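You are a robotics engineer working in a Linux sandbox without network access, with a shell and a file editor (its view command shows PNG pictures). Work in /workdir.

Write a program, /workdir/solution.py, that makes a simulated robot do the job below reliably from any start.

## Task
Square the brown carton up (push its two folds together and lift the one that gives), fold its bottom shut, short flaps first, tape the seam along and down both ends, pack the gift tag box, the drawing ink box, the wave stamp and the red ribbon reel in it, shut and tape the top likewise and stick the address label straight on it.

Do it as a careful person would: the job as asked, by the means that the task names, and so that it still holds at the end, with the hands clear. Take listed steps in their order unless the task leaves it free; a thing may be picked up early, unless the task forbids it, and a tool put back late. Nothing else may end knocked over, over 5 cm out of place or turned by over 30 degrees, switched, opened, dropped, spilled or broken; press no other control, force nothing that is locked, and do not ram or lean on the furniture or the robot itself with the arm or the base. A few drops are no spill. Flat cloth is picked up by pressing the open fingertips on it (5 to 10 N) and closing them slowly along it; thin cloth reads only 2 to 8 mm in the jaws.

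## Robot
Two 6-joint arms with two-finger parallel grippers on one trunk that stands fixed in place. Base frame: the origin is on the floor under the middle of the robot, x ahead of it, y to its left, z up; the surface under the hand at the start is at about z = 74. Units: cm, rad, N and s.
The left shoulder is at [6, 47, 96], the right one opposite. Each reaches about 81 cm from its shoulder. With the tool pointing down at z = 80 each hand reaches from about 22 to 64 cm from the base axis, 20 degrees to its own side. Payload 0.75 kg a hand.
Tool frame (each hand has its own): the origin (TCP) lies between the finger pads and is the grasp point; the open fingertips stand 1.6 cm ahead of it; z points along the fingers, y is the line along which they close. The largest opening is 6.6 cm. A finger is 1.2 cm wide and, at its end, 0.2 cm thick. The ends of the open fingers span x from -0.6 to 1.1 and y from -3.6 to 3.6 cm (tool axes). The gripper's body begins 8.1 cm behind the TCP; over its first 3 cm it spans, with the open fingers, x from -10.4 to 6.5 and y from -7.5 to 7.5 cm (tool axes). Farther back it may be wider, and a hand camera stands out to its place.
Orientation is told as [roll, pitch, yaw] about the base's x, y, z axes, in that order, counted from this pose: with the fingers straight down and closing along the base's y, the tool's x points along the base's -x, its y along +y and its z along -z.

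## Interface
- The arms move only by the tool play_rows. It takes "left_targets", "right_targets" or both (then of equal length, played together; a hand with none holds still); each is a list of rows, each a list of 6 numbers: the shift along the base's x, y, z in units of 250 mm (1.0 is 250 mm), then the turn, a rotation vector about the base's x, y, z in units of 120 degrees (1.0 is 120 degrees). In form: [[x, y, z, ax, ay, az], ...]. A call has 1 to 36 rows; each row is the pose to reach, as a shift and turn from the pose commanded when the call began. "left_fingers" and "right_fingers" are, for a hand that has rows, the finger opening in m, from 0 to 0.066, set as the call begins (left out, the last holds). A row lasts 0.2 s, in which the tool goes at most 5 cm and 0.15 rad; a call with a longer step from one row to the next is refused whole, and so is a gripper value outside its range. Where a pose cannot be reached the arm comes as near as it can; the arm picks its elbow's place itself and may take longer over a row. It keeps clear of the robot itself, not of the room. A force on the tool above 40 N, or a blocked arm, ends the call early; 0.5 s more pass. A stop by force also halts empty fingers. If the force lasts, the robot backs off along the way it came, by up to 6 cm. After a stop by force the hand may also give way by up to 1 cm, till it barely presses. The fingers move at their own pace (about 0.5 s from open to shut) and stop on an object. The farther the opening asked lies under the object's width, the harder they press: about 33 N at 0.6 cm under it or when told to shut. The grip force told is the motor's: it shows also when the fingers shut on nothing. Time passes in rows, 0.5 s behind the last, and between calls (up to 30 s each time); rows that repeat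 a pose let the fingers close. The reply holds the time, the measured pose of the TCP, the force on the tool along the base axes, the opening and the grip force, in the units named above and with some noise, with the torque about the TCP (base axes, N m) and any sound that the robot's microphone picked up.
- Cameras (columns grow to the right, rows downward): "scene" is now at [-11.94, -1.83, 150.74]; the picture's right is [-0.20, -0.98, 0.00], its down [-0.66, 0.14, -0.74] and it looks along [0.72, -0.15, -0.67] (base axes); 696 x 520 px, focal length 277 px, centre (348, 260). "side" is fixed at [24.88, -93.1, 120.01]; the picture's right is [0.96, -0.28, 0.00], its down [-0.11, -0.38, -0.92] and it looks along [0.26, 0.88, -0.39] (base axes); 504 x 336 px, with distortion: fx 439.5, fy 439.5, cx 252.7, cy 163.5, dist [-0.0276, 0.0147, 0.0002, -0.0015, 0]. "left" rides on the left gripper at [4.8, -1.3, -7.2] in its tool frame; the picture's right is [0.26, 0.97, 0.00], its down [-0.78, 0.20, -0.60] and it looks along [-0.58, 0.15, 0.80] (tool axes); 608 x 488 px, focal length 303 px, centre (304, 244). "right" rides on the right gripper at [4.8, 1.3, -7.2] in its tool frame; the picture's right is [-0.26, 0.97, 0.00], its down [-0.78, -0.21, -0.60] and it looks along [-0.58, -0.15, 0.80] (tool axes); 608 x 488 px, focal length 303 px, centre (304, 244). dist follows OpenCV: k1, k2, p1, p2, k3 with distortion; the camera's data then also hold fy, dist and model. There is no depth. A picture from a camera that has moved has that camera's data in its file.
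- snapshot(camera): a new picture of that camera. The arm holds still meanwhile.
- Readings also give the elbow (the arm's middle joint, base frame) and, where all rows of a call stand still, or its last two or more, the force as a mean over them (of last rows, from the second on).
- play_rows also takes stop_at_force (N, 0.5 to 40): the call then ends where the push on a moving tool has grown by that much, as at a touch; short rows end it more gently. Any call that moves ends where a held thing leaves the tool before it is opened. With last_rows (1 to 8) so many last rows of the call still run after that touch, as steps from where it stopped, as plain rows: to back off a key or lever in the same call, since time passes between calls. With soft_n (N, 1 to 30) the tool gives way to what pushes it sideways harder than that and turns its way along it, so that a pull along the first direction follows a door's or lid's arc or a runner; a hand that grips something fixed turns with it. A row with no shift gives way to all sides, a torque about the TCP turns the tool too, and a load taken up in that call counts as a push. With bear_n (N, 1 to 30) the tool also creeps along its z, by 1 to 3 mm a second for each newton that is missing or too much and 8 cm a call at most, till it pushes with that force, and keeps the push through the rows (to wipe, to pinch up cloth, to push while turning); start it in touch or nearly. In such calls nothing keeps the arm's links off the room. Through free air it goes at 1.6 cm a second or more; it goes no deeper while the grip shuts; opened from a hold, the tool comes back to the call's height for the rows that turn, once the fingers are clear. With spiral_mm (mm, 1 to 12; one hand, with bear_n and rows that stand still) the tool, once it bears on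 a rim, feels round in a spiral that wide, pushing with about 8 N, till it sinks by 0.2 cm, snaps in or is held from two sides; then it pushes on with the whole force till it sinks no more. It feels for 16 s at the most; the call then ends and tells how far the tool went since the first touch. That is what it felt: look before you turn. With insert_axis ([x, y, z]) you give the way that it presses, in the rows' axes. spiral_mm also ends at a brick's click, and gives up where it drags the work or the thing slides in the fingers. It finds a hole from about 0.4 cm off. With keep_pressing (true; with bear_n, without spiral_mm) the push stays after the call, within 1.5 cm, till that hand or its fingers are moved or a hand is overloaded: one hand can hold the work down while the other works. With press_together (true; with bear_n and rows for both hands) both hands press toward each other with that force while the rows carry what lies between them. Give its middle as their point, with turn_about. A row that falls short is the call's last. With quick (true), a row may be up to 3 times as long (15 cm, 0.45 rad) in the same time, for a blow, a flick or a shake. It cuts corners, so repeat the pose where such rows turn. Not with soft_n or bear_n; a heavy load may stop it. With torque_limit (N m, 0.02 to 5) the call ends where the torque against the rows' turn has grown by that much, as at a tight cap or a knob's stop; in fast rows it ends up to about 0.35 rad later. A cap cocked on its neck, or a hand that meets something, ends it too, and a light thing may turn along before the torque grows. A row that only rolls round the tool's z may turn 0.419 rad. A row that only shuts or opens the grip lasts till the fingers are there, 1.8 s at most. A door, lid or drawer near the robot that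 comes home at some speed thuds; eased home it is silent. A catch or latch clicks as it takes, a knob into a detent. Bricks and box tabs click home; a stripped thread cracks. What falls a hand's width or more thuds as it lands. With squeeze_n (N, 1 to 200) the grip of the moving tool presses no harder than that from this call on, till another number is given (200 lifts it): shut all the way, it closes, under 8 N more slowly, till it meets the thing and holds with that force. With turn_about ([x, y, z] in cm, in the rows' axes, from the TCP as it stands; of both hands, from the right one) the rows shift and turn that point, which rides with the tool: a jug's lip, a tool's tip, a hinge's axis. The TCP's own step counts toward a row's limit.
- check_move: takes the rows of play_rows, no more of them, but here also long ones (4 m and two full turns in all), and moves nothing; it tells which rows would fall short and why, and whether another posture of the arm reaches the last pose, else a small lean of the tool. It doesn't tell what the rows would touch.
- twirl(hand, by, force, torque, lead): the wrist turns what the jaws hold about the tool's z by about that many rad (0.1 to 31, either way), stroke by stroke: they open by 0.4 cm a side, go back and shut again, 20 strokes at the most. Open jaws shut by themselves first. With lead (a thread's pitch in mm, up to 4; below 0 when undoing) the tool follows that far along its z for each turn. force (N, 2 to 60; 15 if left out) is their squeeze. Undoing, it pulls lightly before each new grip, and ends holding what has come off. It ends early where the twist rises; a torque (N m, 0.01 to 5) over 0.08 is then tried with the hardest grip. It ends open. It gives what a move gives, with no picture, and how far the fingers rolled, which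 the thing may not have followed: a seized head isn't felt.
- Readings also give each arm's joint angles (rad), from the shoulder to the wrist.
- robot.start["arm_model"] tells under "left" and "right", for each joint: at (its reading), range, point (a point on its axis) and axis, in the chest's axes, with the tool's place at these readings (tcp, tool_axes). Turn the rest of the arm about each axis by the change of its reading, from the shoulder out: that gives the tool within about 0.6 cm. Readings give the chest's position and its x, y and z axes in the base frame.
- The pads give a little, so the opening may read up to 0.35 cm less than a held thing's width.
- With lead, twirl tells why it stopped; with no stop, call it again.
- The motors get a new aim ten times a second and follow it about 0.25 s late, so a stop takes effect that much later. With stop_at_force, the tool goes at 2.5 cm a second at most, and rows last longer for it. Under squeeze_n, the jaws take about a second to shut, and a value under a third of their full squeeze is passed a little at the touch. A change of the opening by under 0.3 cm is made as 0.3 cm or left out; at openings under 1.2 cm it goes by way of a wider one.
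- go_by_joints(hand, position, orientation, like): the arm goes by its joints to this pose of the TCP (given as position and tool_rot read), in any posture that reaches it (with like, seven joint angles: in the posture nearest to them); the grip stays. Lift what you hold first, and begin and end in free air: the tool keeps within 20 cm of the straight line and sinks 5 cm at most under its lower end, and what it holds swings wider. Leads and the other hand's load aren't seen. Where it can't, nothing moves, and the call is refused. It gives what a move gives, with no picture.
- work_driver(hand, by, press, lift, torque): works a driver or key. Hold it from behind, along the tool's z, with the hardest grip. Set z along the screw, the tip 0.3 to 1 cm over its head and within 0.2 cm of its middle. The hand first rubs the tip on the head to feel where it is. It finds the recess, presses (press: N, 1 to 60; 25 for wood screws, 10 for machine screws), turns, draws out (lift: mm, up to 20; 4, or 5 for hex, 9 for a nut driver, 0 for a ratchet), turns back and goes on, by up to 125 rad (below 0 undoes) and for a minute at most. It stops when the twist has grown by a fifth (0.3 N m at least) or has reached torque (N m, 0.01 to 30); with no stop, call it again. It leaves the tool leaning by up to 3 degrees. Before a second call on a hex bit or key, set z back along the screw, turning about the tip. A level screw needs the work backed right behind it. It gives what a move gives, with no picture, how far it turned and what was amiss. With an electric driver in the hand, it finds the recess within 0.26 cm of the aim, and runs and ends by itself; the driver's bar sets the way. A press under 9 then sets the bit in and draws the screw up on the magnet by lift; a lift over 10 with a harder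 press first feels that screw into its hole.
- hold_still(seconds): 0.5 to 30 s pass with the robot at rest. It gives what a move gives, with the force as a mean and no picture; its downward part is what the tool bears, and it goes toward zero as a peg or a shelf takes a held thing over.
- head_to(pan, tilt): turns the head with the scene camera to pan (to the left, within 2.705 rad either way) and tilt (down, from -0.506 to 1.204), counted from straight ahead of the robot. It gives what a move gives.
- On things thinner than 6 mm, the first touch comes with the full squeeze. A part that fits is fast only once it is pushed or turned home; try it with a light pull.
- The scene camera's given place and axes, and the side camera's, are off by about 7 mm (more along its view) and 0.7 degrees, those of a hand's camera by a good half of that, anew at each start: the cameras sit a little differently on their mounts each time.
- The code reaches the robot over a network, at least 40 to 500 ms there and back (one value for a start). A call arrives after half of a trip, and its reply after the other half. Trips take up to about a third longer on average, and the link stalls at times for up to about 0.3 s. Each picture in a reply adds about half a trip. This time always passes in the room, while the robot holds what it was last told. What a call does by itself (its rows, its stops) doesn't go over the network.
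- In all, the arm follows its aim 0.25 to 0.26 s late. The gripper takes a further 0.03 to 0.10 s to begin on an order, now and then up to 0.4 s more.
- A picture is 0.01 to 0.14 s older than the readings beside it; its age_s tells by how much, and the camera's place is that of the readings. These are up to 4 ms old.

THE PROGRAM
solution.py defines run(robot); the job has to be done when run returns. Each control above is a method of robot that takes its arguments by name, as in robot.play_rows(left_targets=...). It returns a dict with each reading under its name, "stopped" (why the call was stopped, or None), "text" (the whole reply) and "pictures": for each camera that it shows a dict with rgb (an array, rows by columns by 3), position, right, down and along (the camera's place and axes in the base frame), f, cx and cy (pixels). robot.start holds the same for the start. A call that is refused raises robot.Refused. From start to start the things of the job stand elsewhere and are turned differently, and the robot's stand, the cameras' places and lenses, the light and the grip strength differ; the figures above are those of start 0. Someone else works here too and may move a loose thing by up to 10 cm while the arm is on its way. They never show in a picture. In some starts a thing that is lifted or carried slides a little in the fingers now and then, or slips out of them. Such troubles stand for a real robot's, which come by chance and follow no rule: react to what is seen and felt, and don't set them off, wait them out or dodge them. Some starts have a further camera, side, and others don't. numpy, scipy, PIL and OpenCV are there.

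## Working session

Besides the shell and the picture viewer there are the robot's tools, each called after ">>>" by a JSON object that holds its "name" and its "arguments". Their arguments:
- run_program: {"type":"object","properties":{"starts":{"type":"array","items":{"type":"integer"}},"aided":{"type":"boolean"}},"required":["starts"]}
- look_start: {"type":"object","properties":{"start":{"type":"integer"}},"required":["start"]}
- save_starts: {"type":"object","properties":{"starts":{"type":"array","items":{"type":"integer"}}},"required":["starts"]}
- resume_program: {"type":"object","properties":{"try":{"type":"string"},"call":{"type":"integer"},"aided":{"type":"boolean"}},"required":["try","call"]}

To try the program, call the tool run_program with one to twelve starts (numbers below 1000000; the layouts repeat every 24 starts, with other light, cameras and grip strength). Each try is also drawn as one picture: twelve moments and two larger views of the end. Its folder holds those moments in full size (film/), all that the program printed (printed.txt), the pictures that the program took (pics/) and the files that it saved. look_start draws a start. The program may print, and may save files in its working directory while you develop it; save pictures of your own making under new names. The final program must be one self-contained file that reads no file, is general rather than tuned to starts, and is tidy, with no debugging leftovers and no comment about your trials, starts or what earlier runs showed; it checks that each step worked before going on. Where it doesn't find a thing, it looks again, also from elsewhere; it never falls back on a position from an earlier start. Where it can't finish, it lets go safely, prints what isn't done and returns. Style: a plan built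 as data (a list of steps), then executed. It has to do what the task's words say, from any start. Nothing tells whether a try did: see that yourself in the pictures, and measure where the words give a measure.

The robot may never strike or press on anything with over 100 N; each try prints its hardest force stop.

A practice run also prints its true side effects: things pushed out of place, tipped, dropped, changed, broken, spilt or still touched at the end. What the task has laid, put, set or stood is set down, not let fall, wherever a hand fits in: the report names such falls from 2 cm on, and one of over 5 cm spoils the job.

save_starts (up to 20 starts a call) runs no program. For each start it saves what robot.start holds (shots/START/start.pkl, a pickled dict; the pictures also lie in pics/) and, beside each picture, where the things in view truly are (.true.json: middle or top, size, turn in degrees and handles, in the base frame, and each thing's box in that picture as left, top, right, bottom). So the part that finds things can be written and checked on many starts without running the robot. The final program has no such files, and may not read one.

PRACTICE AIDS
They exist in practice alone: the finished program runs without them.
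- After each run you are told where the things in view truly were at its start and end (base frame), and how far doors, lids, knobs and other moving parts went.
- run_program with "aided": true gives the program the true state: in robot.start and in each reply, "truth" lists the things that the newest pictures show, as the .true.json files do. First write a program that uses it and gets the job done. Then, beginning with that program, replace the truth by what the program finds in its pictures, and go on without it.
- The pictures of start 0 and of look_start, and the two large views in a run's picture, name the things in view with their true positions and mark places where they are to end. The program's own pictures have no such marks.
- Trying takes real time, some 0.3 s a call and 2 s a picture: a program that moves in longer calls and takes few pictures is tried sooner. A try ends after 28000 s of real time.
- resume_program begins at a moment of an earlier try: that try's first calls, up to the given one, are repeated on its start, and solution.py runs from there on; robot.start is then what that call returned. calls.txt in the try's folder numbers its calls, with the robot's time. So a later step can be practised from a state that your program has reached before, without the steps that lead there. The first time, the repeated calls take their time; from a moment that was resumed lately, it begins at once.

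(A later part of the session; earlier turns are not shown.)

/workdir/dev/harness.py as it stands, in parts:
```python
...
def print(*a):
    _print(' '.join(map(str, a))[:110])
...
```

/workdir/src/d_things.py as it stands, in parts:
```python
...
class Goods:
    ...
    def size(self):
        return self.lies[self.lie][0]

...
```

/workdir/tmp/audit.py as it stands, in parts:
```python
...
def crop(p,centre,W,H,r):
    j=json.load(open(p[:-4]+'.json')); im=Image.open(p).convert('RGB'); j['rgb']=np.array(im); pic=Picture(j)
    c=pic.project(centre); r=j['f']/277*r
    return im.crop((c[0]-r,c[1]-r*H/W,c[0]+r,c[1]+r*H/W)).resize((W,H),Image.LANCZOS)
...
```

View /workdir/tmp/A.png

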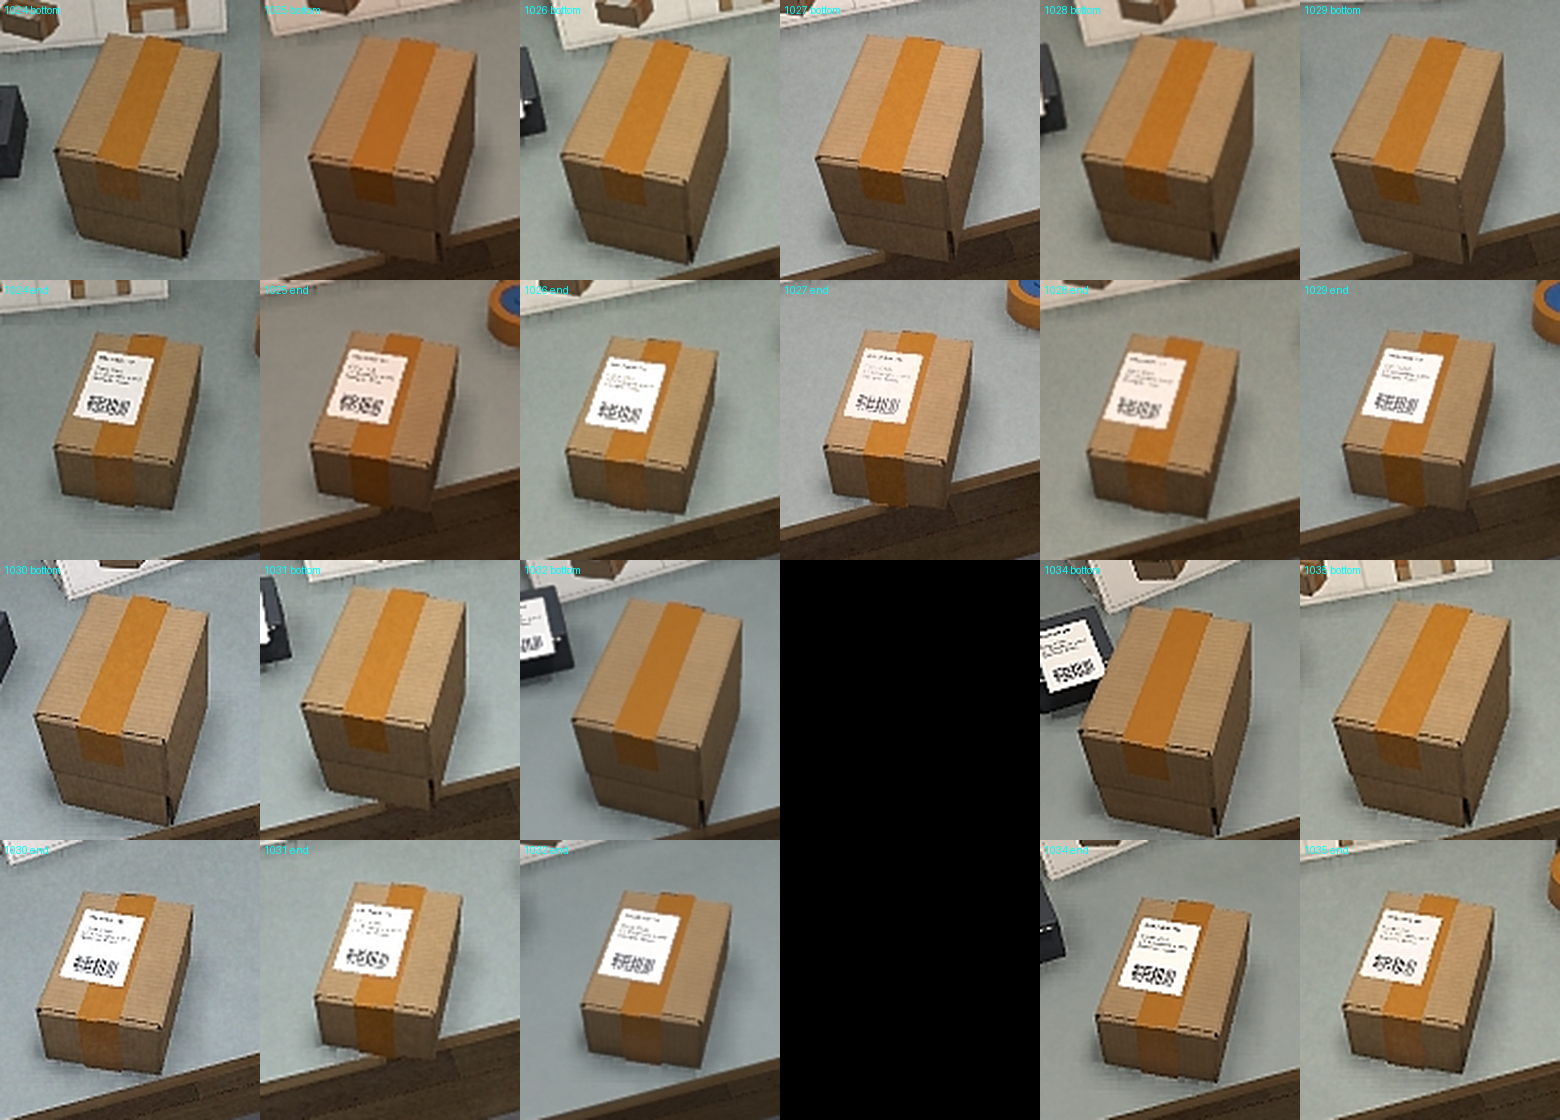

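View /workdir/tmp/B.png

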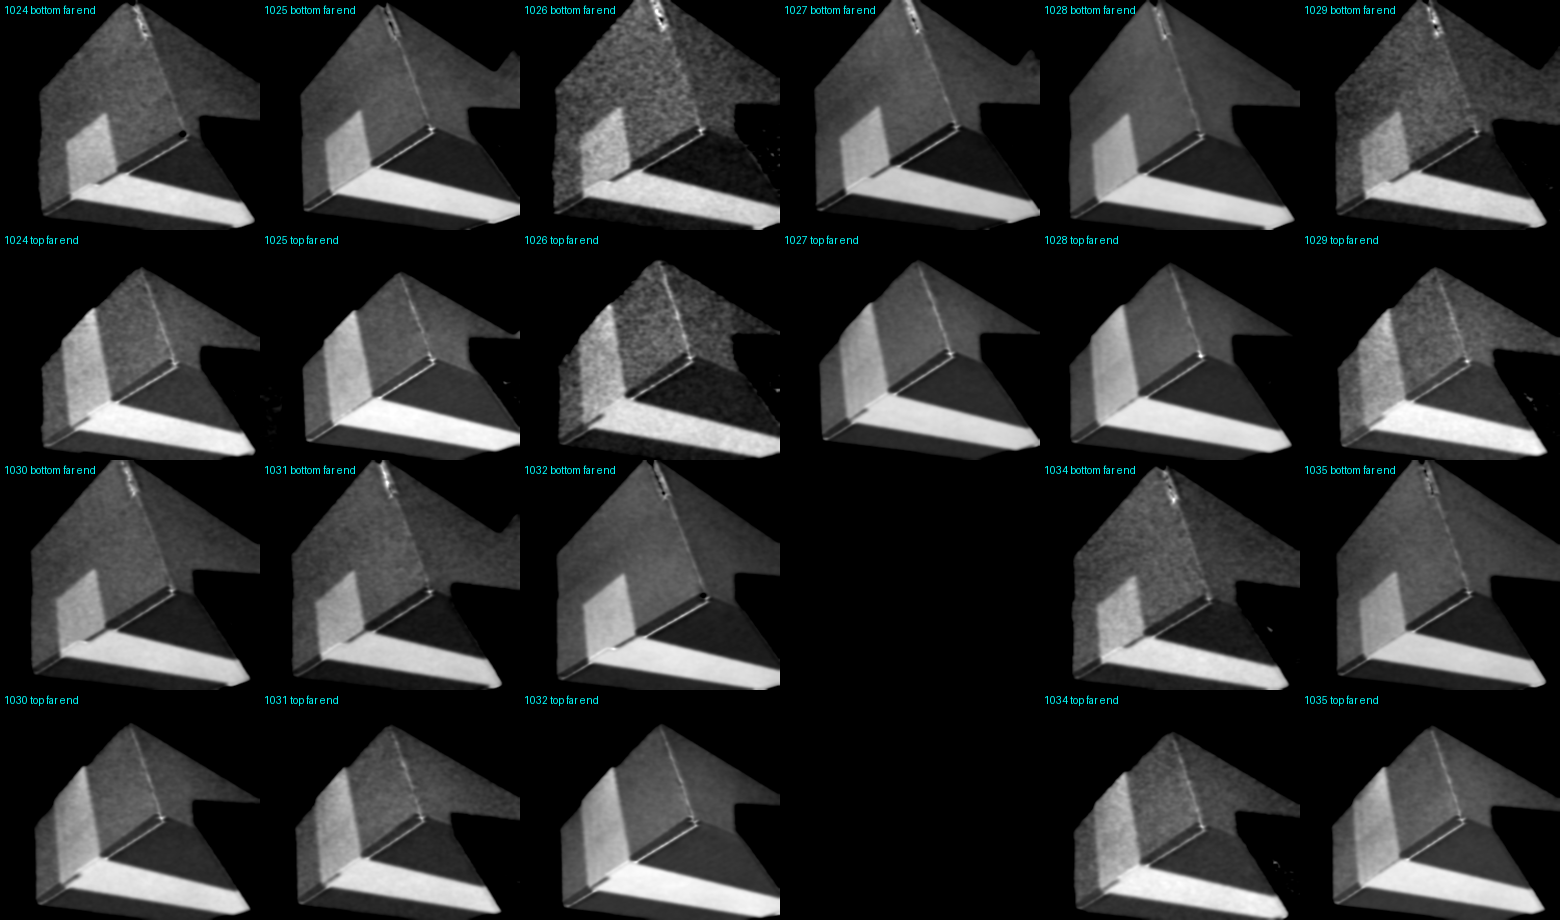

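View /workdir/runs/098_start1033/film.png

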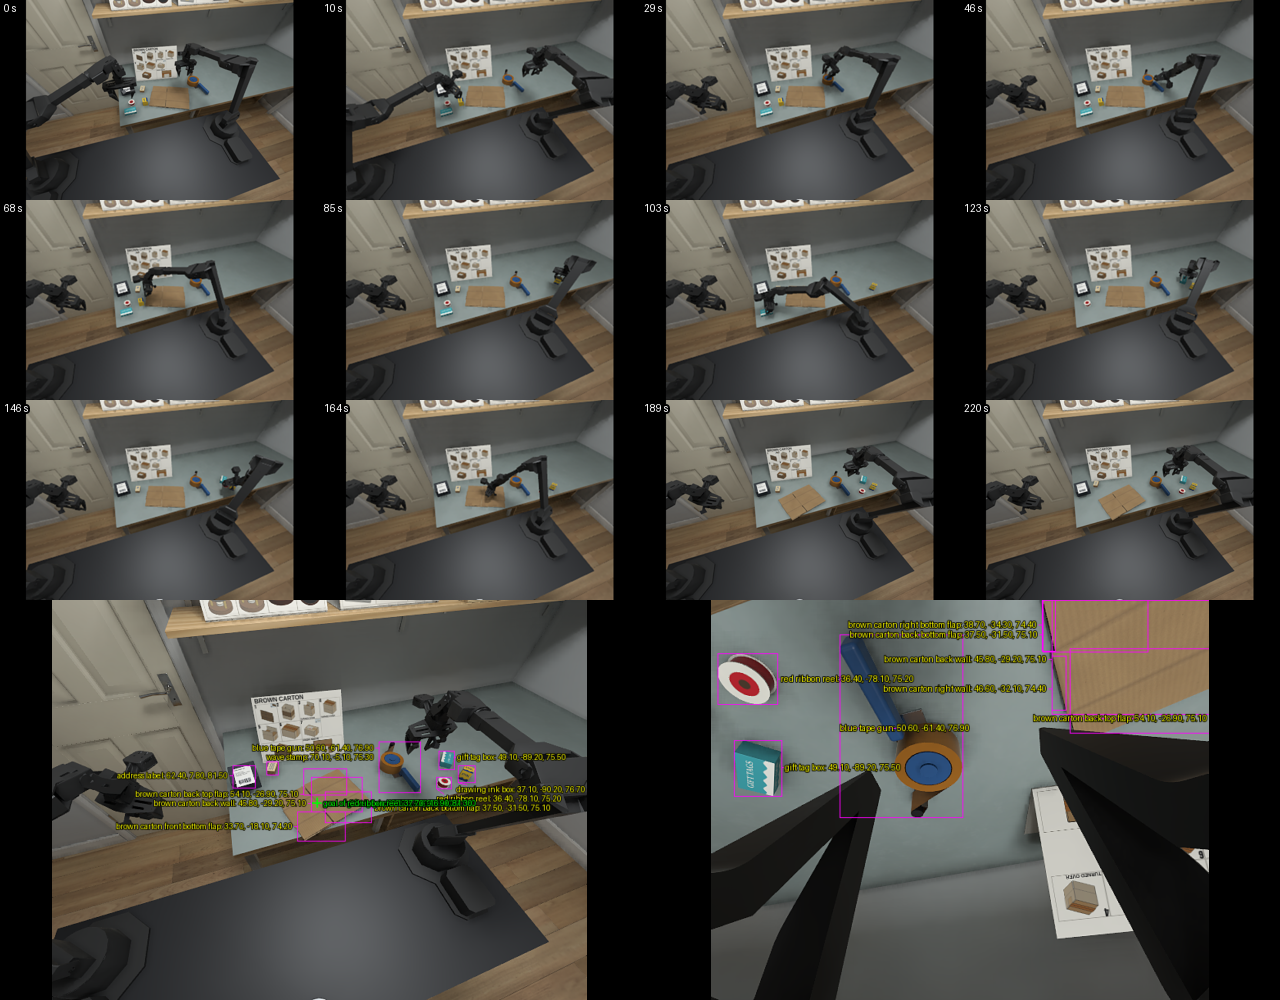

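```bash
cd /workdir && cat src/f_handling.py
```

```text
# ---------------------------------------------------------------- taking and setting down

GUN_GRIP, GUN_CENTRE = vec(4.5, 0, -0.5), vec(9.4, 1.8, 0)
GUN_HULL = np.vstack([cuboid((-6.5, 24.7), (-4.4, 1), (-2.9, 2.9)), drum(12.6, 2.5, 5.3, (-2.9, 2.9), 8)])
GUN_WEIGHT = 4.4
GRASP_CHOICES = ({}, dict(tilts=(-8, 8, 30, 42, 47), beyonds=(-1.8, 1.8)),
                 dict(tilts=(0, 15, 30, 42, 47), askews=(-32, -24, -14, 14, 24, 32), beyonds=(-1.2, 0, 1.2)))
WORKING_GRIPS, CARRYING_GRIPS = ((42, 180), (47, 180), (36, 180)), ((42, 180), (15, 0), (5, 0))


def hand_points(width):
    fingers = [(x, side * y, TIP - d) for d in np.arange(0, 8.2, 1.35) for side in (1, -1)
               for x in (-0.35 - 0.15 * d, 0.85 + 0.25 * d) for y in (width / 2, width / 2 + 0.2 + 0.4 * d)]
    return np.vstack([fingers, cuboid((-2.2, 2.2), np.linspace(-8, 8, 7), (-7,)), cuboid((4, 6.5), (-3, 0, 3), (-7, -9))])


def flat_block(tube):
    return tube[:3] + level(tube[2] - 90) * 7, 12.3, 17.2, TABLE + 1


def obstacles(job, but=None):
    """Upright blocks around what stands on the table: (x, y, yaw), half length, half width, top."""
    blocks = [(goods.place[:3], *(vec(*goods.size[:2]) / 2 * (0.9 if goods.is_round else 1)), goods.place[3] + goods.size[2])
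              for goods in job.goods if goods is not but and goods.place is not None]
    blocks += [(job.label[:3], 5.7, 4.0, LABEL_HEIGHT + 0.4), (job.label[:3] + level(job.label[2]) * 3.1, 6.6, 6.1, LABEL_HEIGHT + 0.4)]
    if job.gun is not None and job.gun is not but:
        blocks.append((job.gun + level(job.gun[2]) * 9 + level(job.gun[2] + 90) * 1.7, 15.7, 6.2, TABLE + 5.8))
    if job.tube is not None:
        blocks.append(flat_block(job.tube))
    if job.box is not None:
        blocks.append((vec(*job.box.middle[:2], job.box.heading), LENGTH / 2 + 1, WIDTH / 2 + 2, job.floor - 2))
    return blocks


def clearance(points, blocks):
    least = 9.0
    for (x, y, yaw), half_length, half_width, top in blocks:
        local = (points - vec(x, y, top)) @ yawed(yaw)
        beyond = np.column_stack([abs(local[:, :2]) - (half_length, half_width), local[:, 2]])
        least = min(least, (np.linalg.norm(beyond.clip(0), axis=1) + beyond.max(1).clip(None, 0)).min())
    return least


@dataclass(frozen=True)
class Grasp:
    """askew: how far the hand is turned from the thing's length; beyond: how far beyond its middle the fingertips take it."""
    heading: float
    tilt: float
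    askew: float = 0.0
    beyond: float = 0.0

    def pose(self, goods, place):
        ahead = level(self.heading - self.askew) * self.beyond + level(self.heading) * goods.depth / 2 * tand(self.tilt)
        return tip_at(at_height(place, place[3] + goods.size[2] - goods.depth) + ahead, aim(self.heading, self.tilt))


def span(goods, askew):
    """How wide a thing is between fingers that stand askew to it."""
    return goods.size[1] / cosd(askew) + 1.3 * abs(tand(askew))


def opening_for(goods, askew=0):
    return min(WIDEST, span(goods, askew) + 1.9)


def merit(job, hand, goods, place, grasp):
    """How well a hand can come down around a thing; below 0 if it cannot."""
    pose = grasp.pose(goods, place)
    overhang = abs(grasp.beyond) + goods.size[1] / 2 * abs(tand(grasp.askew)) - goods.size[0] / 2
    room, joints = job.arms[hand].posture_for([shifted(pose, UP * 7), pose])
    if room < 0.04 or span(goods, grasp.askew) > WIDEST - 0.8 or overhang > -0.7:
        return -9.0
    points = pose[0] + hand_points(opening_for(goods, grasp.askew)) @ pose[1].T
    clear = min(clearance(points + UP * rise, obstacles(job, goods)) for rise in (0, 2.5, 5))
    awkward = abs(grasp.tilt - 20) * 0.004 + abs(grasp.askew) * 0.015 + abs(grasp.beyond) * 0.05
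    return min(clear - 0.2, 1.0) + min(room, 0.3) * (clear > 0.2) * (joints[4] > 0) - awkward


def best_grasp(job, hand, goods, place, tilts=(20, 8, 30, 42), askews=(0,), beyonds=(0,)):
    """(merit, grasp) of the best way to take a thing."""
    outward = heading_of(place[:3] - job.arms[hand].shoulder)
    grasps = [Grasp(wrap(place[2] + turn + askew), tilt, askew, beyond)
              for turn, tilt, askew, beyond in itertools.product(range(0, 360, goods.period), tilts, askews, beyonds)]
    return max(((merit(job, hand, goods, place, grasp) - abs(wrap(grasp.heading - outward)) * 0.001, grasp)
                for grasp in grasps if abs(wrap(grasp.heading - outward)) < 125), key=lambda option: option[0])


def without_carton(job, picture):
    """The picture with the carton left out, which is as brown as the stamp."""
    box = job.box
    picture.hide(tube_shape(job.tube) if box is None else box_shape(box.middle[2])(vec(*box.middle[:2], box.heading, box.skew, *box.folds)))
    return picture


def sightings(picture, goods, guesses):
    """(fit, lie) wherever a thing shows clearly near these guesses, whichever way up."""
    fits = [(fit_goods(picture, replace(goods, lie=lie), guess, 22), lie) for guess in guesses
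            for lie, (_, paints) in enumerate(goods.lies) if guess[3] == TABLE or not paints.startswith('card')]
    return [(fit, lie) for fit, lie in fits if fit.good and fit.edges > 0.65]


def search_goods(job, goods):
    """Look for a thing that is not where it was; it may have tumbled, also onto the flat carton.  False if it is not to be seen."""
    goods.place = None
    taken = obstacles(job)
    for picture in views(job):
        found = []
        if job.box is None:
            flat = flat_block(job.tube)
            found += [(fit, lie, ON_FLAT_CARTON) for fit, lie in sightings(picture, goods, [vec(*flat[0][:2], 0, ON_FLAT_CARTON)])
                      if clearance(at_height(fit.values, TABLE)[None], [flat]) < 0.5]
        found += [(fit, lie, TABLE) for fit, lie in sightings(without_carton(job, picture), goods, [vec(48, y, 0, TABLE) for y in (5, -25, -55, -85)])
                  if clearance(at_height(fit.values, TABLE - 2)[None], taken) > 0]
        log('search', goods.name, *[(lie, np.round(fit.values).tolist(), round(fit.edges * 100), round(fit.fill * 100)) for fit, lie, _ in found])
        if found:
            fit, goods.lie, ground = max(found, key=lambda option: option[0].edges + 0.3 * option[0].fill)
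            goods.place = np.append(fit.values[:3], ground)
            return True
    return False


def know_place(job, goods):
    if goods.place is None and not search_goods(job, goods):
        raise Trouble(f'the {goods.name} is not to be seen')


def look_closely(job, hand, goods):
    """Where the hand's camera sees a thing, or None; if it does not lie as was thought, the other ways are tried."""
    picture = without_carton(job, job.look(hand)) if goods.place[3] == TABLE else job.look(hand)
    for reach in (2, 13):
        fit = fit_goods(picture, goods, goods.place, reach)
        if fit.good and fit.edges > 0.75:
            return fit.values
    fits = [fit_goods(picture, replace(goods, lie=lie), goods.place, 13) for lie in range(len(goods.lies))]
    lie = max(range(len(fits)), key=lambda lie: fits[lie].good * (fits[lie].edges + 0.15 * (lie == goods.lie)))
    log('lies', goods.name, lie, [(round(fit.edges * 100), round(fit.fill * 100)) for fit in fits])
    if not fits[lie].good:
        return None
    goods.lie = lie
    return fits[lie].values


def close_in(job, hand, goods, grasp):
    """Bring the open fingers around a thing by the hand's camera; returns the grasp as it then is, or None if the thing is elsewhere."""
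    planned, lie, ground = goods.place, goods.lie, goods.place[3]
    for first in (True, False):
        place = None if first else find_goods(job.look(hand), goods, goods.place, 3)
        if place is None and (place := look_closely(job, hand, goods)) is None:
            log('lost', goods.name, first)
            goods.place = None
            return None
        goods.place = np.append(place[:3], ground)
        turn = 0 if goods.period == 15 else wrap(place[2] + grasp.askew - grasp.heading, goods.period)
        log(goods.name, hand, round(grasp.heading), grasp.tilt, grasp.askew, 'moved', place[:2] - planned[:2], round(turn), 'z', place[3] - 74, 'err', ti(goods.name) and place[:2] - ti(goods.name)[0][:2])
        if norm(place[:2] - planned[:2]) > 4 or abs(turn) > 12 or goods.lie != lie:
            return None
        grasp, place[3] = replace(grasp, heading=grasp.heading + turn), ground + np.clip(place[3] - ground, -0.4, 0.6)
        pose = grasp.pose(goods, place)
        job.move({hand: shifted(pose, UP * (goods.depth + 1.3))}, speed=8)
        job.settle(hand, within=0.15)
    return grasp if job.descend(hand, pose) else None


def pick(job, hand, goods, **choices):
    """Take a thing from the table; False if this hand does not get at it."""
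    arm = job.arms[hand]
    for _ in range(3):
        know_place(job, goods)
        worth, grasp = best_grasp(job, hand, goods, goods.place, **choices)
        if worth < -1:
            return False
        pose = grasp.pose(goods, goods.place)
        lookout = shifted(pose, UP * 9 - level(grasp.heading) * (6 - grasp.tilt / 10))
        job.travel({hand: [lookout, pose]}, job.floor, {hand: opening_for(goods, grasp.askew)})
        grasp = close_in(job, hand, goods, grasp)
        if grasp is None:
            continue
        job.grip(hand, 0, 6, squeeze_n=16)
        log('   width', arm.width)
        if not goods.size[1] - 0.65 < arm.width < span(goods, grasp.askew) + 0.35:
            raise Trouble(f'the {goods.name} is not rightly in the fingers ({arm.width} cm)')
        corners = goods.shape(vec(*goods.place[:2], grasp.heading - grasp.askew, goods.place[3]))[0][1]
        arm.load = (corners - arm.pose[0]) @ arm.pose[1]
        job.held[hand], goods.place = (goods, grasp), None
        job.missed.discard((OTHER[hand], goods))
        job.shift(hand, UP * 2.5, speed=6)
        return True
    job.missed.add((hand, goods))
    return False


def check_hold(job, hand):
    if job.arms[hand].width < job.held[hand][0].size[1] - 1:
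        raise Slipped(f'the {job.held[hand][0].name} has slipped')


def put(job, hand, place):
    """Set what a hand holds down on the table."""
    goods, grasp = job.held[hand]
    pose = replace(grasp, heading=place[2] + grasp.askew).pose(goods, place)
    job.travel({hand: [shifted(pose, UP * 2), pose]}, job.floor)
    check_hold(job, hand)
    job.settle(hand, within=0.4)
    job.move({hand: shifted(pose, -UP * 0.15)}, speed=4, hold=1)
    job.arms[hand].load, job.held[hand], goods.place = None, None, place
    job.grip(hand, opening_for(goods, grasp.askew), 3)
    job.shift(hand, UP * (goods.depth + 2), speed=8)


def room_for(job, goods, place):
    body = placed(cuboid(*(np.linspace(-size / 2, size / 2, 4) for size in goods.size[:2]), (-2,)), place, TABLE)
    return min(clearance(body, obstacles(job, goods)), body[:, 0].min() - job.edge)


def drag(job, ways, force):
    """Press with the fingertips at the first pose of each way and drag what is under them along it."""
    job.press({hand: way[0] for hand, way in ways.items()}, force)
    job.move({hand: way[1:] for hand, way in ways.items()}, speed=6, hold=2)
    job.move({hand: shifted(way[-1], UP * 2.5) for hand, way in ways.items()}, speed=8, push=dict.fromkeys(ways, NONE))


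def raking_way(goods, place, by, axes):
    """The fingertips on top of a thing, a little behind its middle so that it does not tip."""
    top = at_height(place, TABLE + goods.size[2] + 0.4) - unit(by) * 1.1 - unit(at_height(axes[:, 2], 0)) * 0.3
    return [tip_at(top + by * share, axes) for share in (0, 0.5, 1)]


def plan_rake(job, goods):
    """The hand, its axes and the shift that bring a thing best within reach."""
    place, options = goods.place, []
    for by in (level(heading) * distance for distance in (5, 8, 12) for heading in range(90, 271, 20)):
        target = place + np.append(by, 0)
        on_table = target[1] <= max(place[1], job.label[1] + 2)
        if not on_table or room_for(job, goods, target) < 0.5 or room_for(job, goods, (place + target) / 2) < -0.5:
            continue
        worth = max(best_grasp(job, hand, goods, target)[0] for hand in HANDS) + 0.5 * abs(unit(by) @ level(place[2]))
        for hand, tilt, turn in itertools.product(HANDS, (28, 38, 46), (0, -25, 25)):
            axes = aim(heading_of(place[:3] - job.arms[hand].shoulder) + turn, tilt)
            way = raking_way(goods, place, by, axes)
            clear = min(clearance(tcp + hand_points(0) @ axes.T, obstacles(job, goods)) for tcp, _ in way)
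            if clear > 0.3 and job.arms[hand].posture_for([shifted(way[0], UP * 6)] + way)[0] > 0.04:
                options.append((worth + min(clear, 1.5) * 0.3 - norm(by) * 0.01 - tilt * 0.003, hand, axes, by))
    if not options:
        raise Trouble(f'no hand can get at the {goods.name}')
    return max(options, key=lambda option: option[0])[1:]


def rake(job, goods):
    """Slide a thing that no hand can take to where one can."""
    hand, axes, by = plan_rake(job, goods)
    planned = goods.place
    way = raking_way(goods, planned, by, axes)
    job.park(OTHER[hand])
    job.travel({hand: [shifted(way[0], UP * 7 - unit(at_height(axes[:, 2], 0)) * 3)] + way}, job.floor, {hand: 5})
    job.settle(hand)
    place = look_closely(job, hand, goods)
    log('rake', goods.name, hand, planned, place, by, ti(goods.name))
    goods.place = None if place is None else np.append(place[:3], TABLE)
    if place is None or norm(place[:2] - planned[:2]) > 4:
        return
    way = raking_way(goods, place, by, axes)
    job.move({hand: shifted(way[0], UP * 2)}, speed=8, fingers={hand: 0})
    job.settle(hand)
    drag(job, {hand: way}, 5)
    goods.place[:2] += by[:2]


def free_place(job, hand, spots):
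    """Of these spots, the first one with room for what a hand holds and where the right hand can take it again."""
    goods, grasp = job.held[hand]
    options = []
    for rank, (x, y) in enumerate(spots):
        outward = heading_of(vec(x, y, 0) - job.arms[hand].shoulder)
        for turn in (0, -35, 35):
            place = vec(x, y, outward + turn, TABLE)
            worth = min(room_for(job, goods, place) - 0.5, merit(job, hand, goods, place, replace(grasp, heading=place[2] + grasp.askew)))
            if worth > 0 and hand == 'left':
                worth = min(worth, best_grasp(job, 'right', goods, place, (20, 30))[0])
            if worth > 0.9:
                return place
            options.append((worth, -rank, turn, place))
    worth, _, _, place = max(options, key=lambda option: option[:3])
    if worth < -0.5:
        raise Trouble(f'there is no room for the {goods.name}')
    return place


def is_aside(goods):
    return goods.place is not None and goods.place[1] < -66


def shelf_spots(job):
    return [(job.edge + x, y) for x, y in ((7, -90), (19, -89), (7, -78), (19, -77), (8, -100), (28, -78))]


def set_down(job, hand):
    """The right hand sets what it holds aside; the left one sets it in the middle, for the right one to take."""
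    middle = [(job.edge + x, y) for y in (1, 4, -2, 12) for x in (8, 12, 5, 16, 20)]
    put(job, hand, free_place(job, hand, middle if hand == 'left' else shelf_spots(job)))


def move_one(job, hands, waiting):
    """Move the one of these goods that is best to take; False if none of the hands can take any."""
    for choices in GRASP_CHOICES if 'left' in hands else GRASP_CHOICES[:1]:
        options = [(best_grasp(job, hand, goods, goods.place, **choices)[0] - 2 * ((hand, goods) in job.missed), hand, goods)
                   for hand in hands for goods in waiting]
        worth, hand, goods = max(options, key=lambda o: o[0] + 2 * (o[1] == 'right' and o[0] > 0.3))
        if worth > 0.3:
            job.park(OTHER[hand])
            if pick(job, hand, goods, **choices):
                set_down(job, hand)
            return True
    if 'left' in hands:
        job.missed.clear()
        rake(job, goods)
    return 'left' in hands


def move_aside(job, hands):
    """Carry the goods out of the carton's way to the right."""
    for _ in range(16):
        for goods in job.goods:
            know_place(job, goods)
        waiting = [goods for goods in job.goods if not is_aside(goods)]
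        if not waiting or not move_one(job, hands, waiting):
            return
    raise Trouble('the goods are still in the way')


def gun_way(place, grip):
    """From above the lying gun down to its handle.  grip: the hand's tilt and roll."""
    pose = at_height(place, GUN_MIDDLE) + yawed(place[2]) @ GUN_GRIP, aim(place[2], *grip)
    return [shifted(pose, UP * 8), pose]


def easiest(arm, ways, enough=0.12):
    """The key of the first way that leaves the joints room enough, else of the one that leaves most."""
    return max(ways, key=lambda key: min(arm.posture_for([shifted(ways[key][0], UP * 3)] + ways[key])[0], enough))


def grip_for_gun(job, grips, room):
    """The easiest of those grips in which the hand stays clear of the things around the gun."""
    ways, blocks = {grip: gun_way(job.gun, grip) for grip in grips}, obstacles(job, job.gun)
    hand = np.vstack([hand_points(5.5), HAND_HULL, cuboid((-7, -3.5), (-2.5, 2.5), (-9, -13.5))])
    clear = {grip: way for grip, way in ways.items() if clearance(way[1][0] + hand @ way[1][1].T, blocks) > 1}
    return easiest(job.right, clear or ways, room)


def take_gun(job, grips=WORKING_GRIPS, room=0.12):
    arm = job.right
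    if arm.load is not None:
        return
    for _ in range(4):
        planned, grip = job.gun, grip_for_gun(job, grips, room)
        job.travel({'right': gun_way(planned, grip)}, job.floor, {'right': 5.5})
        job.gun = find_gun(job.look('right'), planned, 12)
        log('gun', grip, planned, job.gun)
        if job.gun is None:
            job.gun = next((found for picture in views(job) if (found := find_gun(picture, planned, 16)) is not None), planned)
        elif norm(job.gun[:2] - planned[:2]) < 3.5 and abs(job.gun[2] - planned[2]) < 8:
            break
    else:
        raise Trouble('the tape gun is not to be found')
    pose = gun_way(job.gun, grip)[1]
    job.move({'right': shifted(pose, UP * 3.5)}, speed=10)
    job.settle('right')
    job.move({'right': pose}, speed=6, hold=1)
    job.grip('right', 0, 5, squeeze_n=200)
    if not 1.6 < arm.width < 3.0:
        raise Trouble(f'the tape gun is not rightly in the fingers ({arm.width} cm)')
    if job.gun_home is None:
        job.gun_home = job.gun
    arm.load, job.gun, job.gun_grip = (GUN_HULL - GUN_GRIP) @ aim(0, *grip), None, grip
    job.gun_hold = vec(4.7, 0, 0), aim(0, grip[0] + 4, grip[1])
    job.shift('right', UP * 4, speed=6, push={'right': UP * GUN_WEIGHT})


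def lay_gun(job, place):
    """Lay the gun down at a place; turned a little about its middle, if the wrist would have to pass its dead point."""
    places = {turn: place + (yawed(place[2]) - yawed(place[2] + turn)) @ GUN_CENTRE + UP * turn for turn in (0, 5, 10, -5, 15, -10, 20, -15, -20)}
    place = places[easiest(job.right, {turn: gun_way(turned, job.gun_grip) for turn, turned in places.items()})]
    pose = gun_way(place, job.gun_grip)[1]
    job.travel({'right': [shifted(pose, UP * 5), pose]}, job.floor + 1.5, push={'right': UP * GUN_WEIGHT})
    job.move({'right': shifted(pose, UP * 0.6)}, speed=4, push={'right': NONE}, hold=1)
    job.right.load, job.gun = None, place
    job.grip('right', 5.5)
    job.shift('right', UP * 6 - level(place[2]) * job.gun_grip[0] / 20, speed=8)


def gun_park(job):
    return vec(job.edge + 12, -63, 0)


def park_gun(job):
    take_gun(job, CARRYING_GRIPS, 0.2)
    lay_gun(job, gun_park(job))


def return_gun(job):
    take_gun(job)
    lay_gun(job, job.gun_home)
```

```bash
cd /workdir && cut -c1-150 runs/098_start1033/calls.txt | head -130; ls runs/098_start1033/pics | grep png | tr '\n' ' '; ls runs/098_start1033/film
```

```text
1 1.1 s head_to
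2 1.9 s go_by_joints
3 2.7 s go_by_joints
4 4.5 s play_rows
5 4.5 s snapshot
6 5.2 s snapshot
7 7.1 s play_rows
8 7.8 s play_rows
9 7.9 s snapshot
10 9.5 s play_rows
11 10.3 s play_rows
12 10.3 s snapshot
13 12.2 s play_rows
14 12.9 s play_rows
15 13.0 s snapshot
16 16.2 s play_rows
17 17.1 s play_rows
18 17.2 s snapshot
19 19.5 s play_rows
20 21.4 s play_rows
21 22.2 s play_rows
22 22.2 s snapshot
23 24.3 s play_rows
24 25.1 s play_rows
25 25.1 s snapshot
26 28.6 s play_rows
27 29.3 s play_rows
28 29.4 s snapshot
29 31.8 s play_rows
30 32.6 s play_rows
31 32.6 s snapshot
32 35.9 s play_rows
33 38.9 s go_by_joints
34 39.8 s go_by_joints
35 39.8 s snapshot
36 46.0 s play_rows
37 46.0 s snapshot
38 47.4 s play_rows
39 48.8 s play_rows
40 50.6 s play_rows
41 52.0 s play_rows
42 53.0 s play_rows
43 54.0 s play_rows
44 54.9 s play_rows
45 57.0 s play_rows
46 58.5 s play_rows
47 59.9 s play_rows
48 60.7 s play_rows
49 68.3 s play_rows
50 68.4 s snapshot
51 70.0 s play_rows
52 70.1 s snapshot
53 71.0 s play_rows
54 71.9 s play_rows
55 72.7 s play_rows
56 73.5 s play_rows
57 74.2 s play_rows
58 75.0 s play_rows
59 77.4 s play_rows
60 78.5 s play_rows
61 79.5 s play_rows
62 84.9 s play_rows
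63 86.0 s play_rows
64 87.4 s play_rows
65 88.8 s play_rows
66 89.9 s play_rows
67 90.7 s play_rows
68 96.9 s play_rows
69 97.0 s snapshot
70 98.8 s play_rows
71 99.8 s play_rows
72 100.7 s play_rows
73 101.7 s play_rows
74 101.7 s snapshot
75 102.6 s play_rows
76 103.4 s play_rows
77 104.3 s play_rows
78 105.2 s play_rows
79 106.0 s play_rows
80 108.2 s play_rows
81 109.3 s play_rows
82 110.3 s play_rows
83 116.3 s play_rows
84 117.5 s play_rows
85 118.8 s play_rows
86 121.2 s play_rows
87 122.5 s play_rows
88 123.5 s play_rows
89 129.4 s play_rows
90 129.4 s snapshot
91 131.1 s play_rows
92 132.1 s play_rows
93 132.1 s snapshot
94 133.0 s play_rows
95 133.9 s play_rows
96 134.7 s play_rows
97 135.4 s play_rows
98 137.8 s play_rows
99 138.9 s play_rows
100 139.9 s play_rows
101 146.1 s play_rows
102 147.3 s play_rows
103 148.7 s play_rows
104 150.9 s play_rows
105 152.0 s play_rows
106 153.0 s play_rows
107 156.0 s play_rows
108 156.0 s snapshot
109 158.4 s play_rows
110 159.4 s play_rows
111 160.6 s play_rows
112 161.6 s play_rows
113 162.5 s play_rows
114 163.5 s play_rows
115 164.4 s play_rows
116 167.0 s play_rows
117 168.0 s play_rows
118 169.0 s play_rows
119 171.4 s play_rows
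120 171.5 s snapshot
121 174.5 s play_rows
122 175.5 s play_rows
123 176.7 s play_rows
124 177.7 s play_rows
125 178.6 s play_rows
126 179.6 s play_rows
127 180.8 s play_rows
128 184.2 s play_rows
129 185.2 s play_rows
130 186.2 s play_rows
000_left.png 000_right.png 000_scene.png 000_side.png 005_scene.png 006_scene.png 009_left.png 013_left.png 016_left.png 020_left.png 025_right.png 028_right.png 032_right.png 035_right.png 040_scene.png 043_right.png 059_right.png 061_right.png 083_right.png 088_right.png 109_right.png 112_right.png 130_scene.png 143_scene.png 156_scene.png 158_right.png 161_right.png 00_0s.png
01_10s.png
02_29s.png
03_46s.png
04_68s.png
05_85s.png
06_103s.png
07_123s.png
08_146s.png
09_164s.png
10_189s.png
11_220s.png
```

```bash
cd /workdir && python3 - <<'E'
from PIL import Image, ImageDraw
d='runs/098_start1033/'
names=['film/00_0s.png','film/03_46s.png','film/04_68s.png','film/05_85s.png','pics/040_scene.png','pics/130_scene.png']
ims=[]
for n in names:
    im=Image.open(d+n).convert('RGB'); print(n, im.size)
    s=im.size[0]/696
    c=im.crop([int(v*s) for v in (210,160,410,320)]).resize((500,400),Image.LANCZOS)
    ImageDraw.Draw(c).text((4,4),n,fill='yellow'); ims.append(c)
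for n in ['pics/059_right.png','pics/061_right.png','pics/083_right.png']:
    c=Image.open(d+n).convert('RGB').resize((500,400)); ImageDraw.Draw(c).text((4,4),n,fill='yellow'); ims.append(c)
o=Image.new('RGB',(1500,1200))
for i,c in enumerate(ims): o.paste(c,(i%3*500,i//3*400))
o.save('tmp/C.png')
E
cat b.sh; cat src/z_plan.py; sed -n 130,200p runs/098_start1033/calls.txt
```

```text
film/00_0s.png (640, 400)
film/03_46s.png (640, 400)
film/04_68s.png (640, 400)
film/05_85s.png (640, 400)
pics/040_scene.png (696, 520)
pics/130_scene.png (696, 520)
#!/bin/bash
# b.sh            final build;   b.sh 'python config'   dev build
cd /workdir
cat src/*.py > solution.py
if [ $# -gt 0 ]; then cat dev/harness.py >> solution.py; for a in "$@"; do if [ -f "$a" ]; then cat "$a" >> solution.py; else echo "$a" >> solution.py; fi; done; else python3 dev/strip.py; fi
python3 -c "exec(compile(open('/workdir/solution.py').read(),'solution.py','exec'))" && wc -l solution.py


# ---------------------------------------------------------------- the plan

ATTEMPTS = 5
PLAN = [
    ('find the things and calibrate the arms', calibrate),
    ('move the tape gun aside', park_gun),
    ('move the near goods aside', move_aside, ('right',)),
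    ('lay the flat carton out', lay_out_carton),
    ('move the other goods aside', move_aside, HANDS),
    ('square the carton up', square_carton),
    ('stand it on its top flaps', stand_up),
    ('fold the short bottom flaps', fold_short_flaps),
    ('ease the far long bottom flap', ease_far_flap),
    ('fold the near long bottom flap', fold_long_flap, 1, (3.5,) * 4),
    ('fold the far long bottom flap', fold_long_flap, 0, (3.5,) * 4),
    ('tape the bottom', tape_seam),
    ('lay the tape gun aside', park_gun),
    ('check the bottom tape', check_tape, park_gun),
    ('turn the carton over', turn_over),
    ('spread its long flaps', spread_flaps),
    ('pack the gift tag box', pack, 'gift tag box', 4.7, 2.8, 25, 2),
    ('pack the drawing ink box', pack, 'drawing ink box', 0, -3.7, 0, 0),
    ('pack the wave stamp', pack, 'wave stamp', -4, 2.8, -22, 0),
    ('pack the red ribbon reel', pack, 'red ribbon reel', 0, 3.2, 0, 0),
    ('turn its ends to the hands', turn_round),
    ('fold the short top flaps', fold_short_flaps),
    ('fold the near long top flap', fold_long_flap, 1, (1.8, 2.7, 3.2, 3.5)),
    ('fold the far long top flap', fold_long_flap, 0, (3.5,) * 4),
    ('tape the top', tape_seam),
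    ('put the tape gun back', return_gun),
    ('check the top tape', check_tape, return_gun),
    ('slide the carton away from the label feeder', slide_box, -16, -29),
    ('take the address label', take_label),
    ('lay the label on the top', lay_label),
    ('press the label down', press_label),
    ('check the label with the hands clear', check_label),
]


def note_loss(job, hand):
    """What a hand held has slipped out: it is to be looked for."""
    arm = job.arms[hand]
    if job.held[hand]:
        job.held[hand][0].place = None
    else:
        job.gun = vec(*(arm.pose[0] - gun_axes(job) @ job.gun_hold[0])[:2], heading_of(gun_axes(job)[:, 0]))
    arm.load = job.held[hand] = None


def recover(job):
    """Let go of the carton, bring both hands into free air and set down the goods that they hold."""
    for arm in job.arms.values():
        arm.trim = arm.bearing = NONE
    job.stay(HANDS, 4, push=dict.fromkeys(HANDS, NONE))
    for hand, arm in job.arms.items():
        if arm.load is not None and arm.width < 1.2:
            note_loss(job, hand)
        if arm.load is None and arm.width > 0.1 and arm.squeeze > 4:
            job.grip(hand, arm.width + 1.5)
        if arm.load is None and arm.goal[0][2] < job.floor:
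            job.shift(hand, UP * 2 - arm.goal[1][:, 2] * 2, speed=6)
    job.lift(HANDS, job.floor + 2, speed=7)
    job.take_stock()
    for hand in HANDS:
        if job.held[hand]:
            set_down(job, hand)


def leave_off(job):
    if job.right.load is not None:
        return_gun(job)
    job.park()


def attempt(job, what, act, *arguments):
    try:
        act(job, *arguments)
        return True
    except Exception as trouble:
        print(f'Trouble in "{what}": {trouble}')
        return False


def execute(job, plan):
    for number, step in enumerate(plan):
        for _ in range(ATTEMPTS):
            if attempt(job, *step):
                break
            any(attempt(job, 'recover', recover) for _ in range(ATTEMPTS))
        else:
            attempt(job, 'leave off', leave_off)
            print('Not done:', '; '.join(what for what, *_ in plan[number:]))
            return
    print('All steps are done.')


def run(robot):
    execute(Job(robot), PLAN)
130 186.2 s play_rows
131 189.0 s play_rows
132 189.1 s snapshot
133 193.5 s play_rows
134 193.6 s snapshot
135 195.3 s play_rows
136 196.3 s play_rows
137 196.3 s snapshot
138 198.1 s play_rows
139 199.5 s play_rows
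140 200.7 s play_rows
141 201.5 s go_by_joints
142 202.3 s go_by_joints
143 203.9 s play_rows
144 204.7 s go_by_joints
145 205.5 s go_by_joints
146 207.2 s play_rows
147 208.0 s go_by_joints
148 208.8 s go_by_joints
149 210.4 s play_rows
150 211.2 s go_by_joints
151 212.0 s go_by_joints
152 213.7 s play_rows
153 214.5 s go_by_joints
154 215.3 s go_by_joints
155 219.5 s play_rows
```

View /workdir/tmp/C.png

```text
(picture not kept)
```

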